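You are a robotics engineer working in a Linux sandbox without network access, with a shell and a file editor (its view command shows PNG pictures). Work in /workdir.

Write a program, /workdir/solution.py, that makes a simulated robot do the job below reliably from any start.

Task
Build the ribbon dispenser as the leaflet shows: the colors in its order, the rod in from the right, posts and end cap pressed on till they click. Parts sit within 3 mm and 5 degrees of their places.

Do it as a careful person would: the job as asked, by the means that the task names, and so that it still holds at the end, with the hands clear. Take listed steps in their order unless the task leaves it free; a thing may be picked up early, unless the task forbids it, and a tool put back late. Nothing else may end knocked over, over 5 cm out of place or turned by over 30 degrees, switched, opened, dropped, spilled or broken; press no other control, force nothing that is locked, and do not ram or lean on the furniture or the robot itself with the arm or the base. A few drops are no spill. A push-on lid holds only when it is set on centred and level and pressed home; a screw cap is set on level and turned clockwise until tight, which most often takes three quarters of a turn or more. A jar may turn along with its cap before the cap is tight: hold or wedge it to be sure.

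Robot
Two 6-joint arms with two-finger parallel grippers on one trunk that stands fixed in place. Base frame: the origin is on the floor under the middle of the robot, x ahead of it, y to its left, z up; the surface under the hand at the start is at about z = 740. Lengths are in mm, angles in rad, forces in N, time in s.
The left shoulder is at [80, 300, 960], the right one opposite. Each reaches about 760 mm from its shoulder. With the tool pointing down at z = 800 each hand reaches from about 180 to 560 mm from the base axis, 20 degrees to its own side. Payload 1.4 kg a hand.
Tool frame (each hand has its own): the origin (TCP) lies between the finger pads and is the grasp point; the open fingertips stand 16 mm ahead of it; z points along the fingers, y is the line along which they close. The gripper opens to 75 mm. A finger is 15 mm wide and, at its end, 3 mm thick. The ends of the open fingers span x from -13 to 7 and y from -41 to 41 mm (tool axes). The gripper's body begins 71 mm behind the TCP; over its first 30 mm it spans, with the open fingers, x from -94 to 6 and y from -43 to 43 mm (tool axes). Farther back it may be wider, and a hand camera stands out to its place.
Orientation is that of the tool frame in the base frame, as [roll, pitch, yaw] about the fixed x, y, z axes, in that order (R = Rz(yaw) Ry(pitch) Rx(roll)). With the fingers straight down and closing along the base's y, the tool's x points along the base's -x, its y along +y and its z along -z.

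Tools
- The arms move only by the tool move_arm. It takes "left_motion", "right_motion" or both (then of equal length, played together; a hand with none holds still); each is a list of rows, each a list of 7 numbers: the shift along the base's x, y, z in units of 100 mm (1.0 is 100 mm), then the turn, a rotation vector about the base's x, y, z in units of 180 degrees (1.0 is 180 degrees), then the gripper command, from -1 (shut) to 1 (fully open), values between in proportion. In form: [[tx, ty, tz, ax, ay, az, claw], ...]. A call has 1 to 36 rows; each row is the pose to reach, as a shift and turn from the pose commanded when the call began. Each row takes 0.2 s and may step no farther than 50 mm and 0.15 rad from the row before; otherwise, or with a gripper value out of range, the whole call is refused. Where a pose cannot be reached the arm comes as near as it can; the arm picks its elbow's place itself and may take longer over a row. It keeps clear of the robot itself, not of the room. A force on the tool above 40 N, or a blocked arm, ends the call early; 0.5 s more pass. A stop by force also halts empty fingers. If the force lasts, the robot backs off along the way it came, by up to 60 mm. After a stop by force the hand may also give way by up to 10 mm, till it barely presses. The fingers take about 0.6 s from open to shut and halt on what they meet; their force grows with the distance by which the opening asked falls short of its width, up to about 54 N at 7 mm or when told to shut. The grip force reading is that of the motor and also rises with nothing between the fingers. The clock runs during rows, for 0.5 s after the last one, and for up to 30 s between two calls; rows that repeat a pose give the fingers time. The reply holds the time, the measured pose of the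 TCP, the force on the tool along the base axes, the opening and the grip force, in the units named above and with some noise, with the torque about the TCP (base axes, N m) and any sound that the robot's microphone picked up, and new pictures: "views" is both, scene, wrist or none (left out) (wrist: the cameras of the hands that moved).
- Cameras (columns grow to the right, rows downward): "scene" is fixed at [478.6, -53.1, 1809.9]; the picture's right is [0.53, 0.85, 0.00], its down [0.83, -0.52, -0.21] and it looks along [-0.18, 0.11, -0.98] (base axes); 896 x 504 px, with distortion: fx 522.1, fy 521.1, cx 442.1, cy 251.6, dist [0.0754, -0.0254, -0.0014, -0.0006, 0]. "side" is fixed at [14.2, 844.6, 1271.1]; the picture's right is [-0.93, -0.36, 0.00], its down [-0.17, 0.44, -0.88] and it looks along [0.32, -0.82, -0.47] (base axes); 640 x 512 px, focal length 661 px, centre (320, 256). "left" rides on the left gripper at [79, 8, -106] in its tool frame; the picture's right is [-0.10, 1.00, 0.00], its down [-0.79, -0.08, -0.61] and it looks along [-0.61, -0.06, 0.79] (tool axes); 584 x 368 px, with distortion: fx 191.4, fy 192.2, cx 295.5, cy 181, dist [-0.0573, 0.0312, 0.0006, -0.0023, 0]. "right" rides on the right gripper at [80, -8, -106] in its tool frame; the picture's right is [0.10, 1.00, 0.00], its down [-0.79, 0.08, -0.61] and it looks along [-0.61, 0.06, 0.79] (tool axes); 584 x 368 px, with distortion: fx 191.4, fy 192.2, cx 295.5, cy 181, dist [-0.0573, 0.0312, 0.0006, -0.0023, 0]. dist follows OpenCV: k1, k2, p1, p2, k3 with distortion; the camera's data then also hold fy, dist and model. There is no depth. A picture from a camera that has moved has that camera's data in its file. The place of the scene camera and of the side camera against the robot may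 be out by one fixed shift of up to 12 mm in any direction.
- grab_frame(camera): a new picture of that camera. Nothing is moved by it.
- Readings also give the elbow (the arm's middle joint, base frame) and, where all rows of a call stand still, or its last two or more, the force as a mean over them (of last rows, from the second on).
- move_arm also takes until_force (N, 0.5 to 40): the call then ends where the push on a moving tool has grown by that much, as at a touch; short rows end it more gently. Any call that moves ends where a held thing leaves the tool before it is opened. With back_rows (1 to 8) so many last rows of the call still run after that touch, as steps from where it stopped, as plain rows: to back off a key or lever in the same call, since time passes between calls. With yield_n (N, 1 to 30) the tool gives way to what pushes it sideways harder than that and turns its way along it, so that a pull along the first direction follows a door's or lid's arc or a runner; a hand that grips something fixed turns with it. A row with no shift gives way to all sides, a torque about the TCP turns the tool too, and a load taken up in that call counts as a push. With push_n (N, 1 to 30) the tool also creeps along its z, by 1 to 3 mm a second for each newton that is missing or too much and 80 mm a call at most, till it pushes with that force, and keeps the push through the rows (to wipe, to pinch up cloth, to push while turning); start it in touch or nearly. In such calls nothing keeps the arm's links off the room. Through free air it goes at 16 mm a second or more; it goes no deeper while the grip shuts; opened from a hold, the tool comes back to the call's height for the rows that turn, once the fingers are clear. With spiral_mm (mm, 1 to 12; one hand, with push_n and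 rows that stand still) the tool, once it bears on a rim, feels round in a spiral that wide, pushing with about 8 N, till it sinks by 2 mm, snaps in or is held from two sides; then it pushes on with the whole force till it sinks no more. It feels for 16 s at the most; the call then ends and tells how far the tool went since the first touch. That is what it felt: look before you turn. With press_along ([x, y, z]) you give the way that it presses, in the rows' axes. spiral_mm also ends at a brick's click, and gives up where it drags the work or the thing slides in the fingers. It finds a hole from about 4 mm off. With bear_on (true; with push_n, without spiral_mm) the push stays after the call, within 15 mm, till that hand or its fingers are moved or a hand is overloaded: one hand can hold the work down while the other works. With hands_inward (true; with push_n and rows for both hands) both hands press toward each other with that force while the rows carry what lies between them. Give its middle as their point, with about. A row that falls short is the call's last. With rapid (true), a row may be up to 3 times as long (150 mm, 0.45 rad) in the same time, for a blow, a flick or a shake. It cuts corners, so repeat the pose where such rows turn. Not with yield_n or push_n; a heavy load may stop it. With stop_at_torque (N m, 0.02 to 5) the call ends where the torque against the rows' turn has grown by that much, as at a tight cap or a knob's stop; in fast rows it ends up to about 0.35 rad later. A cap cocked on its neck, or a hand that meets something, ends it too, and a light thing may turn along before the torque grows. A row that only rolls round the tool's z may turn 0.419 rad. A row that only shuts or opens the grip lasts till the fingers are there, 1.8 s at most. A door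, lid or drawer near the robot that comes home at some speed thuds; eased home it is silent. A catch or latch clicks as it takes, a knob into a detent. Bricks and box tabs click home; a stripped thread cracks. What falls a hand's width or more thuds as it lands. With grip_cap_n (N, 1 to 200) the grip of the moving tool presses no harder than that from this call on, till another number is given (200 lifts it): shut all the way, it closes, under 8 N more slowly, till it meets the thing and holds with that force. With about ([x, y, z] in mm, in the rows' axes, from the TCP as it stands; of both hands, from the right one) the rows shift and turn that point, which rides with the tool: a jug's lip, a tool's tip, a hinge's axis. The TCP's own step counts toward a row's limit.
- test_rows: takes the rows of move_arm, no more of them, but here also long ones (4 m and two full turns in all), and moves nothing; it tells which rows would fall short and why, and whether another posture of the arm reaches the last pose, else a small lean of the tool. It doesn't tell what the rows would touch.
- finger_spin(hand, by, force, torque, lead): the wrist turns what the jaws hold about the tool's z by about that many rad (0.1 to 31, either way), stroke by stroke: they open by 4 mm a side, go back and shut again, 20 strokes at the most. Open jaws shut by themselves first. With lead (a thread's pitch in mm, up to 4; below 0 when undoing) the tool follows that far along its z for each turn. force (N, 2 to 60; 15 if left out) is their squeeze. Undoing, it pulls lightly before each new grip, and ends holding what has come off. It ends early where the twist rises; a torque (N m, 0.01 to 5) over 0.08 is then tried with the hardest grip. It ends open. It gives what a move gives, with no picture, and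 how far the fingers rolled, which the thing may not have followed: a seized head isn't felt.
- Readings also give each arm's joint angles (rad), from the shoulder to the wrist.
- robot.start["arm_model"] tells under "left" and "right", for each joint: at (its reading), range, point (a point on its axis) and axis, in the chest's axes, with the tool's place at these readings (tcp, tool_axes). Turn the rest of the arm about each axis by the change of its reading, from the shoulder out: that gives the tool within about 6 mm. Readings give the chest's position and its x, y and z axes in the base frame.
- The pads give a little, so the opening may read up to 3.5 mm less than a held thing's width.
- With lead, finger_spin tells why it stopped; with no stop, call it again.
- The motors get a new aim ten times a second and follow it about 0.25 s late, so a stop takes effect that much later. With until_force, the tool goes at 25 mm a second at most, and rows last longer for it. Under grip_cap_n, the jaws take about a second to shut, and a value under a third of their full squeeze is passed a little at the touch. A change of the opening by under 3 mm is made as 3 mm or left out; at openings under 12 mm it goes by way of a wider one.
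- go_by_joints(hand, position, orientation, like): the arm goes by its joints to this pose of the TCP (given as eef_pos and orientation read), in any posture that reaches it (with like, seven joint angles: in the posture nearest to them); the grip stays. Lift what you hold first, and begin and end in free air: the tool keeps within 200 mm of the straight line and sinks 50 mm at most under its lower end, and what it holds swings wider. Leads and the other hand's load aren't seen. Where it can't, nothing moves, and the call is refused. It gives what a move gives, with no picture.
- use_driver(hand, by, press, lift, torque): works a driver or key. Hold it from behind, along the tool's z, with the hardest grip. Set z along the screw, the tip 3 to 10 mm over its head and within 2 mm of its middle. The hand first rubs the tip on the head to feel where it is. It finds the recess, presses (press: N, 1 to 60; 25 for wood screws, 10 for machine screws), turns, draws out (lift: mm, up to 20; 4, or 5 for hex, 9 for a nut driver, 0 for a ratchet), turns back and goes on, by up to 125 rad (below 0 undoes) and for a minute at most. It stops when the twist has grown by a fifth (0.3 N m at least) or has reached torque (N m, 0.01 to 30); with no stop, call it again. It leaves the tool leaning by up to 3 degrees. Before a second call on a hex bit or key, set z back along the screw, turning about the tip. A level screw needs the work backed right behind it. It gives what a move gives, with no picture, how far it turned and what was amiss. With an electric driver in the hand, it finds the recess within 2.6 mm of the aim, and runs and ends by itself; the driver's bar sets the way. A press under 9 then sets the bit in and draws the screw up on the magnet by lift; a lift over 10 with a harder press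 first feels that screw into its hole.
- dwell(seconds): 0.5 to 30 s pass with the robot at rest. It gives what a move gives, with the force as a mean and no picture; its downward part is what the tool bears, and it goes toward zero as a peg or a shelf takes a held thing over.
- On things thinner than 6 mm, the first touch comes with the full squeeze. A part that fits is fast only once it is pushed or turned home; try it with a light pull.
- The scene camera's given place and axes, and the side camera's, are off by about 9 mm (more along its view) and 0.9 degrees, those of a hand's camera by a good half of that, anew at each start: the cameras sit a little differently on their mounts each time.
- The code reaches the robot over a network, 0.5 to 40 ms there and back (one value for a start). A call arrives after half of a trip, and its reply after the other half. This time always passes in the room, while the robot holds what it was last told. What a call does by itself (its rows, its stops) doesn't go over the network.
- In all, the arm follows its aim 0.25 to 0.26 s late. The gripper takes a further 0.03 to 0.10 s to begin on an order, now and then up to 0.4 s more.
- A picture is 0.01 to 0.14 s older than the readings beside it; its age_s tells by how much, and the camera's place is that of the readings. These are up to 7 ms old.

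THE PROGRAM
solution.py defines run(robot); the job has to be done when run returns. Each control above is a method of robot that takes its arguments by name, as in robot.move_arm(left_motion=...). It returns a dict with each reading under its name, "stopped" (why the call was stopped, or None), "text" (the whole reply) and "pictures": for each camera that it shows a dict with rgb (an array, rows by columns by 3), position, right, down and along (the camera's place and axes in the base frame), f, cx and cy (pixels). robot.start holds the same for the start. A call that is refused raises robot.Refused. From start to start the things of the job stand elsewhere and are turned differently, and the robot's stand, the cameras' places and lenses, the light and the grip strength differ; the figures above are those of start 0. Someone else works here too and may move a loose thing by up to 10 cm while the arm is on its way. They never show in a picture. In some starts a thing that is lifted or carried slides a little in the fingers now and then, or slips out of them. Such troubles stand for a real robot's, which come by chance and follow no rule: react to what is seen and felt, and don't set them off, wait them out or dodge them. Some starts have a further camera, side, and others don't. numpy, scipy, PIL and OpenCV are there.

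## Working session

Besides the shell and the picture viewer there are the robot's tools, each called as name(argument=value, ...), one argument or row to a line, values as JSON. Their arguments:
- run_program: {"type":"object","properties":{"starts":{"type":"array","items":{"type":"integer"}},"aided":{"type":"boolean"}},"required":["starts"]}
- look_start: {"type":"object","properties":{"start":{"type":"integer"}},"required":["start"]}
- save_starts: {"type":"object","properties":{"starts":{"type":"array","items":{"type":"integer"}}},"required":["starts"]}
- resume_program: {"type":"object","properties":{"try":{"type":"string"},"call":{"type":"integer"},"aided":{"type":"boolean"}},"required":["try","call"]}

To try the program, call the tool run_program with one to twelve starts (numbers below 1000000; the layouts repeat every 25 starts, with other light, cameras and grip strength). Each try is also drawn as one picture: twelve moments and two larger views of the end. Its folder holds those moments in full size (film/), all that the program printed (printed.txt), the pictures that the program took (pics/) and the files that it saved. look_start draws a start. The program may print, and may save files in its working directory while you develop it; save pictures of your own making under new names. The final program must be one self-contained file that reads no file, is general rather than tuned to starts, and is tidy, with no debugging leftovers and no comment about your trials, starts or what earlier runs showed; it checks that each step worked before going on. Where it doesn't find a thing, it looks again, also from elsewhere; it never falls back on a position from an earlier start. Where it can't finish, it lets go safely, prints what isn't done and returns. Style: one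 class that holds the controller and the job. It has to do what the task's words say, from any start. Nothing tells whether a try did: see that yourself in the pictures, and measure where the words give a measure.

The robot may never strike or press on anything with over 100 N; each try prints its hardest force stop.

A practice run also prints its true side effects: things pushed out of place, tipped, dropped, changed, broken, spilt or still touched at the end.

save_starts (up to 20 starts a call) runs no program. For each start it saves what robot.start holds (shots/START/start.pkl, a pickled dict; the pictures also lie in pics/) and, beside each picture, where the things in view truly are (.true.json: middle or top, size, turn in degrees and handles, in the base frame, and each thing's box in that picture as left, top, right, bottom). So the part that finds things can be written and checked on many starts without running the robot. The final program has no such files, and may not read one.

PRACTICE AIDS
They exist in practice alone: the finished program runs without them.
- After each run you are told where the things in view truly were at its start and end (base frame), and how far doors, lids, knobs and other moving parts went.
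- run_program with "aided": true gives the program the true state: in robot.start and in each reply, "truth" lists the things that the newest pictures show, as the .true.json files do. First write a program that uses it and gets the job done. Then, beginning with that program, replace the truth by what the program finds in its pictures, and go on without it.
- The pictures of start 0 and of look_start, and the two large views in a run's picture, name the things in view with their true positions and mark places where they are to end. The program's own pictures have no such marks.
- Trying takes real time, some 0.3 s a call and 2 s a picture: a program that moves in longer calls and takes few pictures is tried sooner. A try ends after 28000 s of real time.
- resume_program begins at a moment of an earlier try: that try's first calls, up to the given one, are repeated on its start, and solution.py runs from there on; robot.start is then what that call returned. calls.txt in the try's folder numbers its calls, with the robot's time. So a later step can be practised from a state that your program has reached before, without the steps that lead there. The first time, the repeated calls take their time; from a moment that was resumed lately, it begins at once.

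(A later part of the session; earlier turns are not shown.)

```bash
        self.parts = [self.base, self.spool_board, self.rod_board, self.bar, self.rod, *self.dividers, *self.spools.values(),
                      self.cap, *self.posts]
        for part in self.parts:
            self.belief.put(part, flat((400, 0, TABLE), 0))
        self.seats = []

    # ------------------------------------------------------------ moving

    def other(self, arm):
        return self.left if arm is self.right else self.right

    def read(self, reply):
        self.reply = reply
        for arm in self.arms:
            turn = Rotation.from_euler("xyz", reply[arm.name + "_orientation"]).as_matrix()
            self.belief.moved(arm, joints(arm.side, frame(reply[arm.name + "_eef_pos"], turn))[0])
            arm.set_width(reply[arm.name + "_grip_width"])

    def play(self, aims, **options):
        """Command lists of joint angles, one list for each moving arm."""
        paths = {arm: [arm.command] + list(path) for arm, path in aims.items()}
        rows = {arm: [] for arm in aims}
        for k in range(len(next(iter(aims.values())))):
            moves = [gap(chain(arm.side, path[k])[0], chain(arm.side, path[k + 1])[0]) for arm, path in paths.items()]
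            cuts = int(max(1, *(np.ceil(max(np.linalg.norm(d[:3]) / 42, np.linalg.norm(d[3:]) / 0.13)) for d in moves)))
            for arm, path in paths.items():
                rows[arm] += list(np.linspace(path[k], path[k + 1], cuts + 1)[1:])
        for first in range(0, len(rows[arm]), 36):
            motions = {}
            for arm in aims:
                begin, motion = chain(arm.side, arm.command)[0], []
                for arm.command in rows[arm][first:first + 36]:
                    M = chain(arm.side, arm.command)[0]
                    turn = rotvec(M[:3, :3] @ begin[:3, :3].T)
                    motion.append(np.r_[(M - begin)[:3, 3] / 100, turn / np.pi, arm.opening / 37.5 - 1].tolist())
                motions[arm.name + "_motion"] = motion
            self.read(self.robot.move_arm(views="none", **motions, **options))
            if self.reply["stopped"] or "out of reach" in self.reply["text"]:
                for arm in aims:
                    arm.command, arm.astray = arm.q, True
                raise Halt(self.reply["stopped"] or "a pose was out of reach")

    def lead(self, arm, path, wrench=None):
        """Commands that take the readings along a path of joint angles, against the joints' friction and a load."""
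        last, aims = arm.q, []
        for q in path:
            arm.heading = np.clip(arm.heading + (q - last) / 0.002, -1, 1)
            aims.append(q + arm.droop + arm.friction * arm.heading + (0 if wrench is None else arm.yielding(q, wrench)))
            last = q
        return aims

    def follow(self, arm, path, free=True):
        """Go along a path of joint angles. In free air, learn from how far each joint rests behind its aim."""
        self.play({arm: self.lead(arm, path + path[-1:])})
        if free:
            behind = np.clip(path[-1] - arm.q, -0.015, 0.015)
            arm.droop += 0.25 * behind
            arm.friction = np.clip(arm.friction + 0.1 * behind * arm.heading, 0.001, 0.02)

    def line(self, arm, M, pace, begin=None):
        """The joint angles along the tool's straight way to frame M, `pace` mm apart."""
        begin = arm.pose if begin is None else begin
        shift, turn = M[:3, 3] - begin[:3, 3], rotvec(M[:3, :3] @ begin[:3, :3].T)
        count = int(max(1, np.ceil(np.linalg.norm(shift) / pace), np.ceil(np.linalg.norm(turn) / 0.1)))
        return [arm.readings_for(frame(begin[:3, 3] + t * shift, rot(t * turn) @ begin[:3, :3])) for t in np.arange(1, count + 1) / count]

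    def glide(self, arm, M, pace=12.0, free=True):
        self.follow(arm, self.line(arm, M, pace), free)

    def relax(self, *arms):
        """Stop pressing on whatever the hands touch."""
        for arm in arms:
            arm.heading = np.zeros(6)
        self.play({arm: np.linspace(arm.command, arm.q + arm.droop, 4)[1:] for arm in arms})

    def jump(self, arm, q):
        """Go to joint angles by the robot's own way, after which the command is known exactly."""
        M = chain(arm.side, q)[0]
        turn = Rotation.from_matrix(M[:3, :3]).as_euler("xyz")
        self.read(self.robot.go_by_joints(hand=arm.name, position=M[:3, 3].tolist(), orientation=turn.tolist()))
        arm.command, arm.astray = q, False

    def grip(self, arm, opening):
        arm.opening = float(np.clip(opening, 0, 75))
        self.play({arm: [arm.command] * 2})

    def ground(self, *without):
        return Ground([body for body in self.things() if body not in without and body.parent not in self.arms])

    def headroom(self, arm, frames, ground):
        """How far the hand and what it holds are above a safe height, at each of some tool frames."""
        points = hand_points(round(min(arm.width, arm.opening)), round(max(arm.width, arm.opening)))[0]
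        if arm.held:
            points = np.r_[points, apply(arm.held.local, arm.held.points)]
        return ground.clearance(np.array(frames), points, np.zeros(len(points), bool), WIDE)

    def above(self, arm, M, ground):
        return shifted(M, EZ * max(0, -self.headroom(arm, [M], ground)[0]))

    def distance(self, arm, path, others=None):
        """The least distance between an arm along a path and the other arm, as it stands or along `others`."""
        other = self.other(arm)
        own = np.concatenate([arm.balls(q) for q in path])
        rest = np.concatenate([other.balls(q) for q in others or [other.q]])
        return np.min(np.linalg.norm(own[:, None, :3] - rest[:, :3], axis=2) - own[:, 3:] - rest[:, 3])

    def travel(self, arm, M, opening=None):
        """Go up, across and down to a safe height over frame M. The other arm makes way if it has to."""
        ground = self.ground()
        ends = [self.above(arm, arm.pose, ground)]
        arm.opening = arm.opening if opening is None else float(min(opening, 75))
        hover = self.above(arm, M, ground)
        ends.append(hover)
        for _ in range(12):
            a, b = (arm.readings_for(end) for end in ends)
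            across = list(np.linspace(a, b, 2 + int(np.abs(b - a).max() / 0.06)))
            lack = -self.headroom(arm, [arm.tool(q) for q in across], ground).min()
            if lack < 3:
                break
            level = min(end[2, 3] for end in ends) + lack
            ends = [shifted(end, EZ * max(0, level - end[2, 3])) for end in ends]
        up, down = self.line(arm, ends[0], 25), self.line(arm, hover, 20, ends[1])
        if self.distance(arm, across + down) < 15 and not self.other(arm).held:
            self.park(self.other(arm))
        steps = int(np.ceil(max(np.abs(b - a).max() / 0.12, np.abs(b - a)[:3].max() / 0.075)))
        self.follow(arm, up + list(np.linspace(a, b, steps + 1)) + down)

    def parking(self, arm):
        swing = arm.side * 55 * DEG
        return frame((60 + 250 * np.cos(swing), 300 * arm.side + 250 * np.sin(swing), 960), hand_axes(swing))

    def park(self, arm):
        M = self.parking(arm)
        if np.linalg.norm(arm.place - M[:3, 3]) > 30:
            ground = self.ground()
            back = shifted(self.above(arm, arm.pose, ground), (0, 30 * arm.side, 40))
            path = self.line(arm, self.above(arm, arm.pose, ground), 25) + [arm.readings_for(back)]
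            self.follow(arm, path + list(np.linspace(path[-1], arm.readings_for(M), 8)[1:]))

    # ------------------------------------------------------------ looking

    def things(self):
        return [body for body in [self.trunk, self.leaflet] + self.parts if not any(link.lost for link in body.line())]

    def scene(self, *also):
        """All that is known to be in the room; `also` counts as known, with what rides on it."""
        things = self.things()
        things += [part for part in self.parts if part not in things and (part in also or part.parent in also and not part.lost)]
        return things + [body for arm in self.arms for body in [arm] + arm.fingers]

    def shoot(self, camera):
        picture = Picture(self.robot.grab_frame(camera=camera.name)["pictures"][camera.name])
        arm = camera.parent
        if arm and arm.views < 6 and not arm.held:
            arm.views += 1
            self.belief.see(picture, camera, arm.fingers, self.scene())
        return picture

    def find(self, picture, camera, part):
        if self.belief.find(picture, camera, part, self.scene(part)):
            part.lost = False
            part.sure = camera.parent is not None and np.linalg.norm(part.place - camera.place) < 330
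            return True
        return False

    def study(self, picture, camera, focus=()):
        """Fit everything to a picture. A part in `focus` that is not where it should be is searched, and else marked lost."""
        for part in self.parts:
            if part not in self.things():
                continue
            if part not in focus:
                if part.sure or len(part.stances) == 1:
                    self.belief.see(picture, camera, [part], self.scene())
                continue
            if not part.sure and len(part.stances) > 1 and self.find(picture, camera, part):
                continue
            held = part.parent in self.arms
            slack = part.play((4, 0.3, 4), (0.5, 8, 0.5), part.parent.pose) if held else self.slack(part)
            share, count = self.belief.confirm(picture, camera, part, self.scene(), slack)
            if share >= 0.5:
                part.sure |= camera.parent is not None
            elif count > 3 * FEW_EDGES and not held and not self.find(picture, camera, part):
                part.lost = True

    def slack(self, part):
        return part.play((7, 7, 0.05), (0.01, 0.01, 3)) if part in self.parts[:3] else part.play((5, 5, 2), (4, 4, 8))

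    def look(self, arm, *focus):
        self.study(self.shoot(arm.camera), arm.camera, focus)
        for part in focus:
            if part.lost:
                raise Halt(f"the {part.name} is not where it was")

    def vantage(self, arm, points, far=(170, 210, 260), partner=None):
        """The best frame from which a hand's camera sees the points, and its cost.

        With `partner`, a path of the other arm, the hand keeps clear of that arm and looks from another side than it does.
        """
        target, frames, merit = np.mean(points, 0), [], []
        for yaw, lean, distance, slant in grid(range(-180, 180, 15), (0, 15, 30, 42), far, (22, 36)):
            R, sight = hand_axes(yaw * DEG, lean * DEG), rot(-EY * slant * DEG) @ EZ
            frames.append(frame(target - R @ (arm.camera.local[:3, 3] + distance * sight), R))
            merit.append(distance / 120)
            if partner:
                other = self.other(arm)
                merit[-1] += 3 * (R @ sight @ unit(target - (other.tool(partner[0]) @ other.camera.local)[:3, 3])) ** 2
        frames, ground = np.array(frames), self.ground()
        cost = ground.costs(arm, frames, 75, 75, 0.2) + merit + np.abs(joints(arm.side, frames)[0] - arm.q).max(1) / 2
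        cost[ground.clearance(frames, *hand_points(75, 75), WIDE) < 0] = np.inf
        best, here = (np.inf, None), (arm.local, arm.width)
        arm.set_width(75)
        for k in np.argsort(cost)[:80]:
            if cost[k] >= best[0]:
                break
            if not partner or self.distance(arm, [arm.readings_for(frames[k])], partner) > 25:
                arm.local = frames[k]
                best = min(best, (cost[k] + 5 * self.hidden(arm.camera, points), frames[k]), key=lambda option: option[0])
        arm.local = here[0]
        arm.set_width(here[1])
        return best

    def hidden(self, camera, points, within=14):
        """The share of the points that something hides from a camera."""
        sight = points - camera.place
        return np.mean(cast(self.scene(), camera.place, unit(sight))[0] < np.linalg.norm(sight, axis=1) - within)

    def view(self, point, arms=None, far=(170, 210, 260)):
        """Take the camera of a free hand to where it sees a point. Gives that hand, or None."""
        options = [(*self.vantage(arm, point + grid((-8, 8), (-8, 8), [6]), far), arm) for arm in arms or self.arms if not arm.held]
        _, M, arm = min(options, key=lambda option: option[0], default=(0, None, None))
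        if M is not None:
            self.travel(arm, M, 75)
            return arm

    def pictures(self, near=None):
        """Pictures with their cameras, from one place after another, for as long as something is being searched."""
        spots = [None] + [np.array([x, y, TABLE]) for x in (400, 580) for y in (0, 300, -300)] + [None]
        for spot in spots if near is None else [near] + spots:
            if spot is None:
                for arm in self.arms:
                    self.park(arm)
                for camera in self.cameras.values():
                    yield self.shoot(camera), camera
            elif arm := self.view(spot, far=(300, 350)):
                picture = self.shoot(arm.camera)
                self.study(picture, arm.camera)
                yield picture, arm.camera

    def locate(self, part):
        """Make sure of where a part is, searching for it if it is lost."""
        if part.lost:
            for picture, camera in self.pictures(np.r_[part.place[:2], TABLE + 10]):
                if self.find(picture, camera, part):
                    break
            else:
                raise Halt(f"the {part.name} is nowhere to be seen")
        if not part.sure and (arm := self.view(part.place)):
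            self.look(arm, part)

    def stock(self, board, parts, places):
        """Expect parts at their places on a board."""
        for part, place in zip(parts, places):
            self.belief.put(part, board.pose @ frame(place), board)
            self.belief.loosen(part, part.play(0.5, 0.4))
            part.lost, part.sure = False, True

    def survey(self):
        """Find the boards, the base and the leaflet, read the colours, and let each hand's camera see the base."""
        self.stock(self.spool_board, self.dividers, [(x, RACK_Y, BOARD_TOP + DIVIDER_HALF[2]) for x in RACK_X])
        self.stock(self.rod_board, (self.rod, self.bar, self.cap), (ROD_REST, BAR_REST, CAP_REST))
        drawn = np.array([[on_sheet(u + du, v + dv) for u, v in bay for du, dv in grid((-3, 0, 3), (-5, 0, 5))] for bay in SHEET_SPOOLS])
        nested = np.array([grid((x - 6, x, x + 6), (NEST_Y - 8, NEST_Y, NEST_Y + 8), [NEST_Z + 20]) for x in NEST_X])
        nests = None
        for picture, camera in self.pictures():
            if not self.order:
                M, match = find_leaflet(picture, camera.pose)
                if match > 0.55:
                    self.belief.put(self.leaflet, M, None if camera.parent else camera)
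                    self.leaflet.lost = False
                    self.order = ribbon_order(picture, camera.pose, self.scene(), apply(M, drawn))
            for part in self.parts[2::-1]:
                if part.lost:
                    self.find(picture, camera, part)
            if not self.spool_board.lost and not nests:
                nests = ribbon_order(picture, camera.pose, self.scene(), apply(self.spool_board.pose, nested))
                self.stock(self.spool_board, [self.spools[colour] for colour in nests or ()], [(x, NEST_Y, NEST_Z) for x in NEST_X])
            if self.order and not any(part.lost for part in self.parts[:3]):
                break
        else:
            raise Halt("the leaflet, the base and the two boards were not all found")
        for part in self.parts:
            if part.lost:
                self.find(picture, camera, part)
        for arm, part in ((self.right, self.rod_board), (self.right, self.base), (self.left, self.spool_board), (self.left, self.base)):
            if self.view(part.place + 20 * EZ, [arm], (260, 300)):
                self.study(self.shoot(arm.camera), arm.camera, [part])
        self.edge = min(apply(board.pose, board.points)[:, 0].min() for board in self.parts[1:3])

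    # ------------------------------------------------------------ handling

    def take(self, arm, part, hold, width, spare=PICK_SPARE):
        """Close a hand on a part; `hold` is the tool's frame in the part's."""
        planned = part.pose
        self.travel(arm, planned @ hold, width + spare)
        for _ in range(3):
            expected = inv(arm.pose) @ part.pose
            self.look(arm, part)
            moved = gap(planned, part.nearest(part.pose, planned))
            if np.linalg.norm(moved[:3]) > 15 or np.linalg.norm(moved[3:]) > 0.2:
                raise Halt(f"the {part.name} lies otherwise than was thought")
            M = part.nearest(part.pose, planned) @ hold
            hover = shifted(M, EZ * (arm.place[2] - M[2, 3]))
            if np.linalg.norm(gap(expected, inv(arm.pose) @ part.pose)[:3]) < 5:
                break
            self.glide(arm, hover)
        for _ in range(3):
            near = shifted(M, 8 * EZ)
            self.follow(arm, self.line(arm, hover, 12) + self.line(arm, near, 12, hover) + self.line(arm, M, 4, near), False)
            miss = arm.place - M[:3, 3]
            if np.hypot(*miss[:2]) < 3 and abs(miss[2]) < 2:
                break
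            hover = shifted(M, 14 * EZ)
        self.grip(arm, 0)
        if not width - 4.5 < arm.width < width + 2.5:
            self.let_go(arm, width + spare)
            part.sure = False
            raise Halt(f"the fingers did not close on the {part.name}")
        off = gap(arm.pose, M) * (1, 0, 1, 0, 1, 0)
        self.belief.put(part, arm.pose @ nudge(off) @ inv(hold), arm)
        self.belief.loosen(part, part.play((1, 0.3, 1), (0.5, 1.5, 0.5), arm.pose))
        arm.held = part

    def let_go(self, arm, opening, pose=None, on=None):
        """Open the fingers and rise from the part, which is left at about `pose`."""
        part, arm.held = arm.held, None
        if part:
            self.belief.put(part, part.pose if pose is None else pose, on)
            self.belief.loosen(part, part.play((3, 3, 0.05), (0.01, 0.01, 2)) if part is self.base else part.play(1.5, 2))
        self.grip(arm, opening)
        self.glide(arm, self.above(arm, arm.pose, self.ground()), 9)

    def carry(self, arm, planned, goal):
        """The tool's frame that puts the held part at `goal`, as near to the frame `planned` as the part's symmetry allows."""
        part = arm.held
        return part.nearest(goal, planned @ part.local) @ inv(part.local)

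    def lift(self, arm):
        self.glide(arm, self.above(arm, arm.pose, self.ground()), 9, False)

    def set_down(self, arm, M, rest):
        """Leave the held part in the frame `rest`, with the tool at about M."""
        part, opening = arm.held, arm.width + self.PICK_SPARE
        self.travel(arm, M)
        self.look(arm, part)
        floor = apply(rest, part.points)[:, 2].min()
        M = shifted(M, EZ * (floor - apply(M @ part.local, part.points)[:, 2].min()))
        near = shifted(M, 4 * EZ)
        self.follow(arm, self.line(arm, near, 10) + self.line(arm, shifted(M, -1.5 * EZ), 2, near), False)
        self.let_go(arm, opening, frame(np.r_[part.place[:2], rest[2, 3]], rest[:3, :3]))
        part.sure = False
        self.look(arm, part)

    def spots(self):
        """Places on the table that both the boards' ends and the leaflet enclose."""
        x, y = self.random.uniform(0, 55, 2)
        span = sorted(board.place[1] for board in self.parts[1:3])
        return grid(np.arange(self.edge + 25 + x, max(self.edge + 200, 520), 55), np.arange(span[0] - 80 + y, span[1], 55))

    def course(self, seat):
        """The frames that a part passes with the hand on it, from before its first gate to where it is let go."""
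        home, way = self.base.pose @ seat.local, self.base.pose[:3, :3] @ seat.way
        return [shifted(home, -way * d) for d in ([seat.drop] if seat.way[2] else np.linspace(seat.gates[0] + 25, 0, 3))]

    def plan(self, part, seat):
        """The next move that brings a part to its seat, by as few and as easy regrips as can be.

        Gives the hand, its frame in the part's, the width held, the tool's frame at the end, and where the part rests then, if it does.
        """
        ground, course = self.ground(part), self.course(seat)

        def table(poses, spare, **options):
            return (np.array(column) for column in zip(*(ground.holds(arm, part, poses, spare, **options) for arm in self.arms)))

        take, take_turn = table([part.pose], self.PICK_SPARE)
        take += part.demerits + self.random.uniform(0, 0.1, take.shape)
        fit, fit_turn = table(course, self.FREE_SPARE, steep=4.0 if seat.clicks and seat.way[2] else 1.0)
        fit[[arm.name not in seat.arms for arm in self.arms]] = np.inf
        a, j = np.unravel_index(np.argmin(take + fit), take.shape)
        best, end, rest = (take + fit)[a, j], course[-1] @ part.turns[fit_turn[a, j]] @ part.grips[j], None
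        rests = ground.rests(part, self.spots()) if best > 6.5 else ()
        if len(rests):
            cost, turn = (np.array(column) for column in zip(*(table([pose], self.PICK_SPARE) for pose in rests)))
            askew = cost[:, :, None] + part.askew
            leave, again = askew.min(3) + 3, cost + part.demerits
            onward = (again + fit).min((1, 2))
            hops = np.array([(row + leave).min((1, 2)) for row in again])
            for _ in range(2):
                onward = np.minimum(onward, (hops + onward).min(1))
            total = take + leave + onward[:, None, None]
            if total.min() < best:
                k, a, j = np.unravel_index(total.argmin(), total.shape)
                i = askew[k, a, j].argmin()
                best, end, rest = total.min(), rests[k] @ part.turns[turn[k, a, i]] @ part.grips[i], rests[k]
        if np.isinf(best):
            raise Halt(f"no hand can bring the {part.name} to its place")
        return self.arms[a], part.turns[take_turn[a, j]] @ part.grips[j], part.widths[j], end, rest

    def fetch(self, part, seat):
        """Get a part into a hand in a grip that suits its seat. Gives the hand, the tool's frame at the seat and the width held."""
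        for _ in range(5):
            self.locate(part)
            arm, hold, width, end, rest = self.plan(part, seat)
            self.take(arm, part, hold, width)
            self.lift(arm)
            if rest is None:
                return arm, end, width
            self.set_down(arm, end, rest)
        raise Halt(f"the {part.name} would not lie as it was put down")

    def watch(self, arm, seat, path):
        """Post the other hand where its camera sees the mouth of a seat while `arm` goes along a path. Gives that hand, or None."""
        other, part = self.other(arm), arm.held
        if other.held:
            return None
        entry = self.base.pose @ shifted(seat.local, -seat.way * (seat.gates[0] + 4))
        points = apply(entry, part.points[part.points @ seat.way > np.max(part.points @ seat.way) - 12])
        points = points[np.argsort(np.linalg.norm(points - other.shoulder[:3, 3], axis=1))[:len(points) // 2 + 1]]
        here, arm.local = arm.local, arm.tool(path[0])
        stay = np.linalg.norm(other.camera.place - points.mean(0)) < 330 and self.distance(other, [other.q], path) > 20
        stay = stay and self.hidden(other.camera, points) < 0.25 and unit(apply(inv(other.camera.pose), points.mean(0)))[2] > 0.85
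        M = None if stay else self.vantage(other, points, (190, 230, 270), path)[1]
        arm.local = here
        if M is not None:
            self.travel(other, M, 75)
        return other if stay or M is not None else None

    def offset(self, arm, seat):
        """How far the held part's leading end is from home along the seat's way, and how far off that line (base axes)."""
        part, home = arm.held, self.base.pose @ seat.local
        tip = seat.way * np.max(part.points @ seat.way)
        off = apply(inv(home), apply(part.pose @ inv(part.nearest(home, part.pose)) @ home, tip)) - tip
        return -off @ seat.way, off - seat.way * (off @ seat.way)

    def insert(self, arm, seat, planned, eyes):
        """Lead the held part through the gates of its seat, trying again a little to the side wherever it bears on a rim."""
        part, across = arm.held, np.roll(seat.way, 1)

        def aim(left, aside=0):
            return self.carry(arm, planned, self.base.pose @ shifted(seat.local, aside - seat.way * left))

        def look():
            self.belief.loosen(self.base, self.base.play((0.5, 0.5, 0), (0, 0, 0.2)))
            self.belief.loosen(part, part.play((1, 0.1, 1), (0.1, 1, 0.1), arm.pose))
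            for eye in eyes:
                self.look(eye, self.base, part)

        for gate in seat.gates:
            past = max(gate - 7, seat.drop)
            for attempt in range(16):
                aside = rot(seat.way * attempt * 2.4) @ across * 0.6 * np.sqrt(max(attempt - 2, 0))
                if attempt or gate == seat.gates[0]:
                    self.glide(arm, aim(gate + 4, aside), 5, not attempt)
                    if attempt % 4 == 0:
                        look()
                    for _ in range(2):
                        if np.linalg.norm(self.offset(arm, seat)[1] - aside) > 1.2:
                            self.glide(arm, aim(gate + 3, aside), 4, gate == seat.gates[0])
                before = aim(gate + 2, aside)
                self.follow(arm, self.line(arm, before, 8) + self.line(arm, aim(past, aside), 2.5, before), False)
                if self.offset(arm, seat)[0] < gate - 3.5:
                    break
            else:
                raise Halt(f"the {part.name} does not find its way in")
        if not seat.clicks:
            self.glide(arm, aim(seat.drop or -2.5), 5, False)
        return aim(0)
E
cat > src/f_job.py <<'E'

    def press(self, seat, aims):
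        """Press the held part home with growing force until it clicks. The other hand of `aims`, if any, holds against it."""
        way = self.base.pose[:3, :3] @ seat.way
        for force in range(6, 35, 4):
            self.play({arm: self.lead(arm, [arm.readings_for(M)] * 3, np.r_[way * force * sign, 0, 0, 0])
                       for sign, (arm, M) in zip((1, -1), aims.items())})
            if "click" in self.reply["text"]:
                break
        clicked = "click" in self.reply["text"]
        self.play({arm: np.linspace(arm.command, self.lead(arm, [arm.readings_for(M)])[0], 5)[1:] for arm, M in aims.items()})
        return clicked

    # ------------------------------------------------------------ the job

    def site(self):
        """Where the base is to stand: facing the robot, near both arms, with room to be turned."""
        spots = grid(np.arange(self.edge + 65, 620, 4), np.arange(-160, 240, 4))
        cramp = np.maximum(np.hypot(*BASE_HALF) + 14 - self.ground(self.base).space(spots), 0)
        return flat((*spots[np.argmin(np.linalg.norm(spots - (390, 10), axis=1) + 12 * cramp)], TABLE), -np.pi / 2)

    def place_base(self):
        """Slide the base to its site, then turn it there, with new grips as the arms' reach asks for them."""
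        for _ in range(6):
            self.locate(self.base)
            site, now = self.site(), self.base.pose
            shift, turn = site[:3, 3] - now[:3, 3], wrap(yaw_of(site) - yaw_of(now))
            if np.linalg.norm(shift) < 25 and abs(turn) < 7 * DEG:
                return
            slide = [shifted(now, t * shift) for t in spaced(0, 1, 20 / np.linalg.norm(shift))[1:]] if np.linalg.norm(shift) > 10 else []
            swing = [(slide or [now])[-1] @ turned(EZ, angle) for angle in spaced(0, turn / DEG, 12)[1:]]
            ground, options = self.ground(self.base), []
            for arm in self.arms:
                costs = np.array([ground.costs(arm, pose @ self.base.grips, 35, 39) for pose in [now] + slide + swing])
                for hold, cost in zip(self.base.grips, costs.T):
                    steps = int(np.cumprod(np.isfinite(cost)).sum())
                    if steps > 1:
                        options.append((cost[:steps].mean() + cost[0] - steps, steps - 1, arm, hold))
            if not options:
                raise Halt("no hand can move the base")
            _, steps, arm, hold = min(options, key=lambda option: option[0])
            self.take(arm, self.base, hold, 35, 4)
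            for poses in (slide[:steps], swing[:max(steps - len(slide), 0)]):
                self.drag(arm, [pose @ hold for pose in poses])
            self.let_go(arm, 39, flat((*self.base.place[:2], TABLE), yaw_of(self.base.pose)))
            self.look(arm, self.base)
        raise Halt("the base could not be brought to face the robot")

    def drag(self, arm, frames):
        """Move a hand that holds the base through the frames, with the pull that the base's friction is felt to take."""
        pull, last = np.zeros(6), arm.pose
        for M in frames + frames[-1:]:
            self.play({arm: self.lead(arm, self.line(arm, M, 10, last), pull)})
            pull = -np.r_[self.reply[arm.name + "_contact_force"], self.reply[arm.name + "_torque"]] * (1, 1, 0, 0, 0, 1)
            last = M
            if np.linalg.norm(pull[:3]) > 22:
                raise Halt("the base sticks")
        if frames:
            self.relax(arm)

    def lay_out(self):
        """The seats of the parts, in the leaflet's order."""
        top = BASE_TOP + 2 * POST_HALF
        self.seats = (
            [Seat("divider", self.dividers, (x, SLOT_Y, SLOT_FLOOR + DIVIDER_HALF[2]), -EZ, [BASE_TOP - SLOT_FLOOR]) for x in SLOT_X]
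            + [Seat(colour + " spool", [self.spools[colour]], (x, SLOT_Y, AXLE_Z), -EZ, [46], 8) for colour, x in zip(self.order, BAY_X)]
            + [Seat("rod", [self.rod], (-2, SLOT_Y, AXLE_Z), -EX, list(SLOT_X[::-1] + ROD_HALF + 2), arms=["right"]),
               Seat("end cap", [self.cap], (-99, SLOT_Y, AXLE_Z), EX, [17], clicks=True, arms=["left"])]
            + [Seat("post", self.posts, (x, PEG_Y, BASE_TOP + POST_HALF), -EZ, [PEG_TOP - BASE_TOP], clicks=True) for x in PEG_X]
            + [Seat("bar", [self.bar], (0, PEG_Y, BASE_TOP + POST_HALF + POST_SHOULDER + BAR_HALF[2]), -EZ, [POST_HALF - POST_SHOULDER - 1])])

    def misfit(self, seat, part):
        """How far a part is from a seat, in mm and degrees."""
        off = gap(part.nearest(self.base.pose @ seat.local, part.pose), part.pose)
        return np.linalg.norm(off[:3]), np.linalg.norm(off[3:]) / DEG

    def fit(self, seat):
        """Bring a part to its seat, put it in, and see that it sits."""
        self.locate(self.base)
        spare = [part for part in seat.parts if all(part is not other.part for other in self.seats)]
        part = min(spare, key=lambda part: (part.lost, np.linalg.norm(part.place - self.base.place)))
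        arm, planned, width = self.fetch(part, seat)
        planned_on = inv(self.base.pose) @ planned
        way = self.base.pose[:3, :3] @ seat.way
        entry = shifted(planned, -way * (seat.gates[0] + (4 if seat.way[2] else 25) - seat.drop))
        other = self.other(arm)
        eye = self.watch(arm, seat, [arm.readings_for(M) for M in (entry, planned, self.above(arm, entry, self.ground()))])
        self.travel(arm, entry)
        self.look(arm, self.base, part)
        if np.linalg.norm((self.base.pose @ planned_on - planned)[:3, 3]) > 20:
            raise Halt("the base has been moved")
        if not seat.way[2]:
            self.glide(arm, self.carry(arm, planned, self.course(seat)[0]), 10)
        if part is self.cap:
            if eye:
                self.look(eye, self.base, part)
            cost, turn = self.ground(self.rod).holds(other, self.rod, [self.rod.pose], self.FREE_SPARE)
            j = np.argmin(cost + 9 * self.rod.demerits)
            self.take(other, self.rod, self.rod.turns[turn[j]] @ self.rod.grips[j], 22, self.FREE_SPARE)
            eye = None
        home = self.insert(arm, seat, planned, [arm] + ([eye] if eye else []))
        if seat.clicks:
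            clicked = self.press(seat, {arm: home, other: other.pose} if other.held else {arm: home})
        else:
            clicked = True
        self.relax(arm)
        self.let_go(arm, width + self.FREE_SPARE, part.nearest(self.base.pose @ seat.local, part.pose), self.base)
        if other.held:
            self.let_go(other, 22 + self.FREE_SPARE, None, self.base)
        for hand in [arm] + ([eye] if eye else []):
            self.look(hand, self.base, part)
        shift, turn = self.misfit(seat, part)
        if shift > 2.8 or turn > 4.7 or not clicked:
            raise Halt(f"the {part.name} does not sit right")
        seat.part = part

    def recover(self):
        """After a mishap: find out what the hands still hold, put it down, and get them into free air."""
        for arm in self.arms:
            part = arm.held
            if part and arm.width < 1.5:
                arm.held, part.lost = None, True
                self.belief.put(part, part.pose)
            if arm.astray:
                self.glide(arm, shifted(self.above(arm, arm.pose, self.ground()), 15 * EZ), 10, False)
                self.jump(arm, arm.q)
            if arm.held:
                self.lift(arm)
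                ground = self.ground()
                rests = ground.rests(part, self.spots())
                tools = (rests[:, None] @ part.turns @ inv(part.local)).reshape(-1, 4, 4)
                k = np.argmin(ground.costs(arm, tools, round(arm.width), round(arm.width) + self.PICK_SPARE))
                self.set_down(arm, tools[k], rests[k // len(part.turns)])

    def attempt(self, step, *arguments):
        """Do a step, trying again after each mishap."""
        for _ in range(6):
            try:
                self.recover()
                return step(*arguments)
            except Halt as mishap:
                trouble = mishap
        raise trouble

    def build(self):
        for arm in self.arms:
            self.jump(arm, arm.readings_for(self.parking(arm)))
        self.survey()
        self.lay_out()
        self.attempt(self.place_base)
        for seat in self.seats:
            self.attempt(self.fit, seat)
        for arm in self.arms:
            self.park(arm)
E
sed -i 's/        self.command, self.heading = self.q, np.zeros(6)/        self.command, self.heading, self.astray = self.q, np.zeros(6), False/' src/d_belief.py
cat > xlib.py <<'E'


import pickle,time,traceback,os,glob,sys,builtins
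np.set_printoptions(precision=1,suppress=True,linewidth=170)
LOG=open('log.txt','w')
def say(*a): print(*a,file=LOG,flush=True)
def d6(d): return np.r_[d[:3],d[3:]/DEG]
def overlay(pic,E,k=2):
    im=cv2.resize(pic.rgb[...,::-1].astype(np.uint8),None,fx=k,fy=k,interpolation=cv2.INTER_CUBIC)
    o,s=E.match(np.zeros(len(E.pixel)),1.0)
    for p,ss in zip(E.pixel,s):
        q=(p+.5)*k-.5
        cv2.circle(im,tuple(np.round(q*16).astype(int)),14,(0,255,0) if ss>.5 else (0,200,255) if ss>.15 else (0,0,255),-1,cv2.LINE_AA,4)
    return im
class Spy:
    def __init__(s,r): s.r=r;s.start=r.start;s.n=0;s.truth=r.start.get('truth');s.Refused=r.Refused
    def __getattr__(s,name):
        def call(**k):
            r=getattr(s.r,name)(**k);s.n+=1
            if r.get('truth'): s.truth=r['truth']
            odd=[l for l in r['text'].split('\n') if name!='grab_frame' and not l.startswith(('left_','right_','time_s','chest','left joints','right joints','truth')) and l.strip()]
            if odd: say('   !',s.n,' | '.join(odd)[:300])
            return r
        return call
def nm(o):
    if isinstance(o,(Body,Seat)): return o.name
    if isinstance(o,np.ndarray) and o.shape==(4,4):
        return '<%d %d %d|yaw %d lean %d side %d>'%(*o[:3,3],np.arctan2(-o[0,1],o[1,1])/DEG,np.arctan2(-o[2,0],-o[2,2])/DEG,np.arcsin(np.clip(o[2,1],-1,1))/DEG)
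    if isinstance(o,(float,np.floating)): return '%.1f'%o
    if isinstance(o,(tuple,list)): return '('+' '.join(map(nm,o[:6]))+')'
    if isinstance(o,np.ndarray) and o.size>6 or isinstance(o,(Picture,dict)): return '.'
    return str(o)
SC=[]
def spy_see(f):
    def g(self,picture,camera,bodies,scene,*a,**k):
        r=f(self,picture,camera,bodies,scene,*a,**k)
        if r[1]>=FEW_EDGES and 'limit' not in k: SC.append(f'{bodies[0].name[:4]}{r[0]*10:.0f}')
        return r
    return g
Belief.see=spy_see(Belief.see)
class X(Builder):
    shots=0
    def shoot(s,camera):
        s.shots+=1;s.pic=(super().shoot(camera),camera);return s.pic[0]
    def dump(s,picture,camera):
        sc=s.scene();E=Edges(picture,camera.pose,[b for b in sc if b.state is not None and b not in s.arms and b is not s.leaflet]+list(s.left.fingers),sc);E.search(3)
        cv2.imwrite(f'v{s.shots:03d}.jpg',overlay(picture,E))
    def study(s,picture,camera,focus=()):
        SC.clear();super().study(picture,camera,focus);s.dump(picture,camera)
        say(f'    v{s.shots} {camera.name[0]} [{",".join(p.name[:4] for p in focus)}]',' '.join(SC))
    def find(s,picture,camera,part):
        t=time.process_time();r=super().find(picture,camera,part);s.dump(picture,camera)
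        say(f'    v{s.shots} find',part.name,r,part.place,'z',part.pose[:3,2].round(2).tolist(),'x',part.pose[:3,0].round(2).tolist(),'%.1fs'%(time.process_time()-t));return r
    def offset(s,arm,seat):
        r=super().offset(arm,seat);say('      off %.1f'%r[0],r[1],'F',np.array(s.reply[arm.name+'_contact_force']));return r
    def grip(s,arm,o):
        super().grip(arm,o)
        if o==0: say('    shut',arm.width,s.reply[arm.name+'_grip_force'])
    def play(s,aims,**k):
        super().play(aims,**k)
        if sys._getframe(1).f_code.co_name in('press','drag'): say('      ',[(a.name[0],a.place.round(1).tolist(),s.reply[a.name+'_contact_force'],s.reply[a.name+'_torque']) for a in aims])
    def attempt(s,step,*a):
        r=s.robot;s.robot=None;pic=s.__dict__.pop('pic',None)
        pickle.dump((s.__dict__|{'reply':None},r.start.get('time_s')),open(f'state{r.n:04d}.pkl','wb'));s.robot=r
        return super().attempt(step,*a)
def traced(name):
    f=getattr(X,name)
    def g(s,*a,**k):
        t=time.process_time()
        if name not in('plan','misfit','site','vantage'): say(f'{s.robot.n} {s.reply["time_s"]:.0f}s {name}',*map(nm,a))
        try: r=f(s,*a,**k)
        except Halt as e:
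            if name in('fit','place_base','recover'): say('HALT',e)
            raise
        if name in('plan','misfit','site','vantage'): say(f'  {name} ->',nm(r),'%.1fs'%(time.process_time()-t))
        return r
    setattr(X,name,g)
for n in 'fit place_base take set_down insert press park plan misfit site vantage'.split(): traced(n)
def run(robot):
    x=X(Spy(robot))
    try: x.build()
    except Exception: say(traceback.format_exc());print(traceback.format_exc()[-300:]);say(x.reply['text'][:1500])
    say('END',[(s.name,s.part and x.misfit(s,s.part)) for s in x.seats],x.shots,'pictures, cpu',time.process_time())
E
cat > mk.sh <<'E'
#!/bin/sh
cat src/*.py xlib.py $1 > solution.py && python3 -c "import ast;ast.parse(open('solution.py').read())"
E
./mk.sh; wc -l solution.py
```

```text
1836 solution.py
```

```bash
cd /workdir && cat mk.sh && ls -la src && wc -l src/*.py xlib.py
```

```text
#!/bin/sh
cat src/*.py xlib.py $1 > solution.py && python3 -c "import ast;ast.parse(open('solution.py').read())"
total 120
drwxr-xr-x 2 agent agent  4096 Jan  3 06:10 .
drwxr-xr-x 9 agent agent  4096 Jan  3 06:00 ..
-rw-r--r-- 1 agent agent  2372 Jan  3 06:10 a_geo.py
-rw-r--r-- 1 agent agent  3017 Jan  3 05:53 b_arm.py
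-rw-r--r-- 1 agent agent  9740 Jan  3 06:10 b_shapes.py
-rw-r--r-- 1 agent agent  9983 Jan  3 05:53 c_view.py
-rw-r--r-- 1 agent agent  6150 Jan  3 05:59 c_wfind.py
-rw-r--r-- 1 agent agent  5164 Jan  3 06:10 c_wparts.py
-rw-r--r-- 1 agent agent 12631 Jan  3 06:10 d_belief.py
-rw-r--r-- 1 agent agent  4899 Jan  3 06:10 d_ground.py
-rw-r--r-- 1 agent agent 27602 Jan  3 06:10 e_control.py
-rw-r--r-- 1 agent agent  8408 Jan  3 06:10 f_job.py
  105 src/a_geo.py
   57 src/b_arm.py
  197 src/b_shapes.py
  189 src/c_view.py
   96 src/c_wfind.py
  108 src/c_wparts.py
  256 src/d_belief.py
   82 src/d_ground.py
  509 src/e_control.py
  154 src/f_job.py
   83 xlib.py
 1836 total
```

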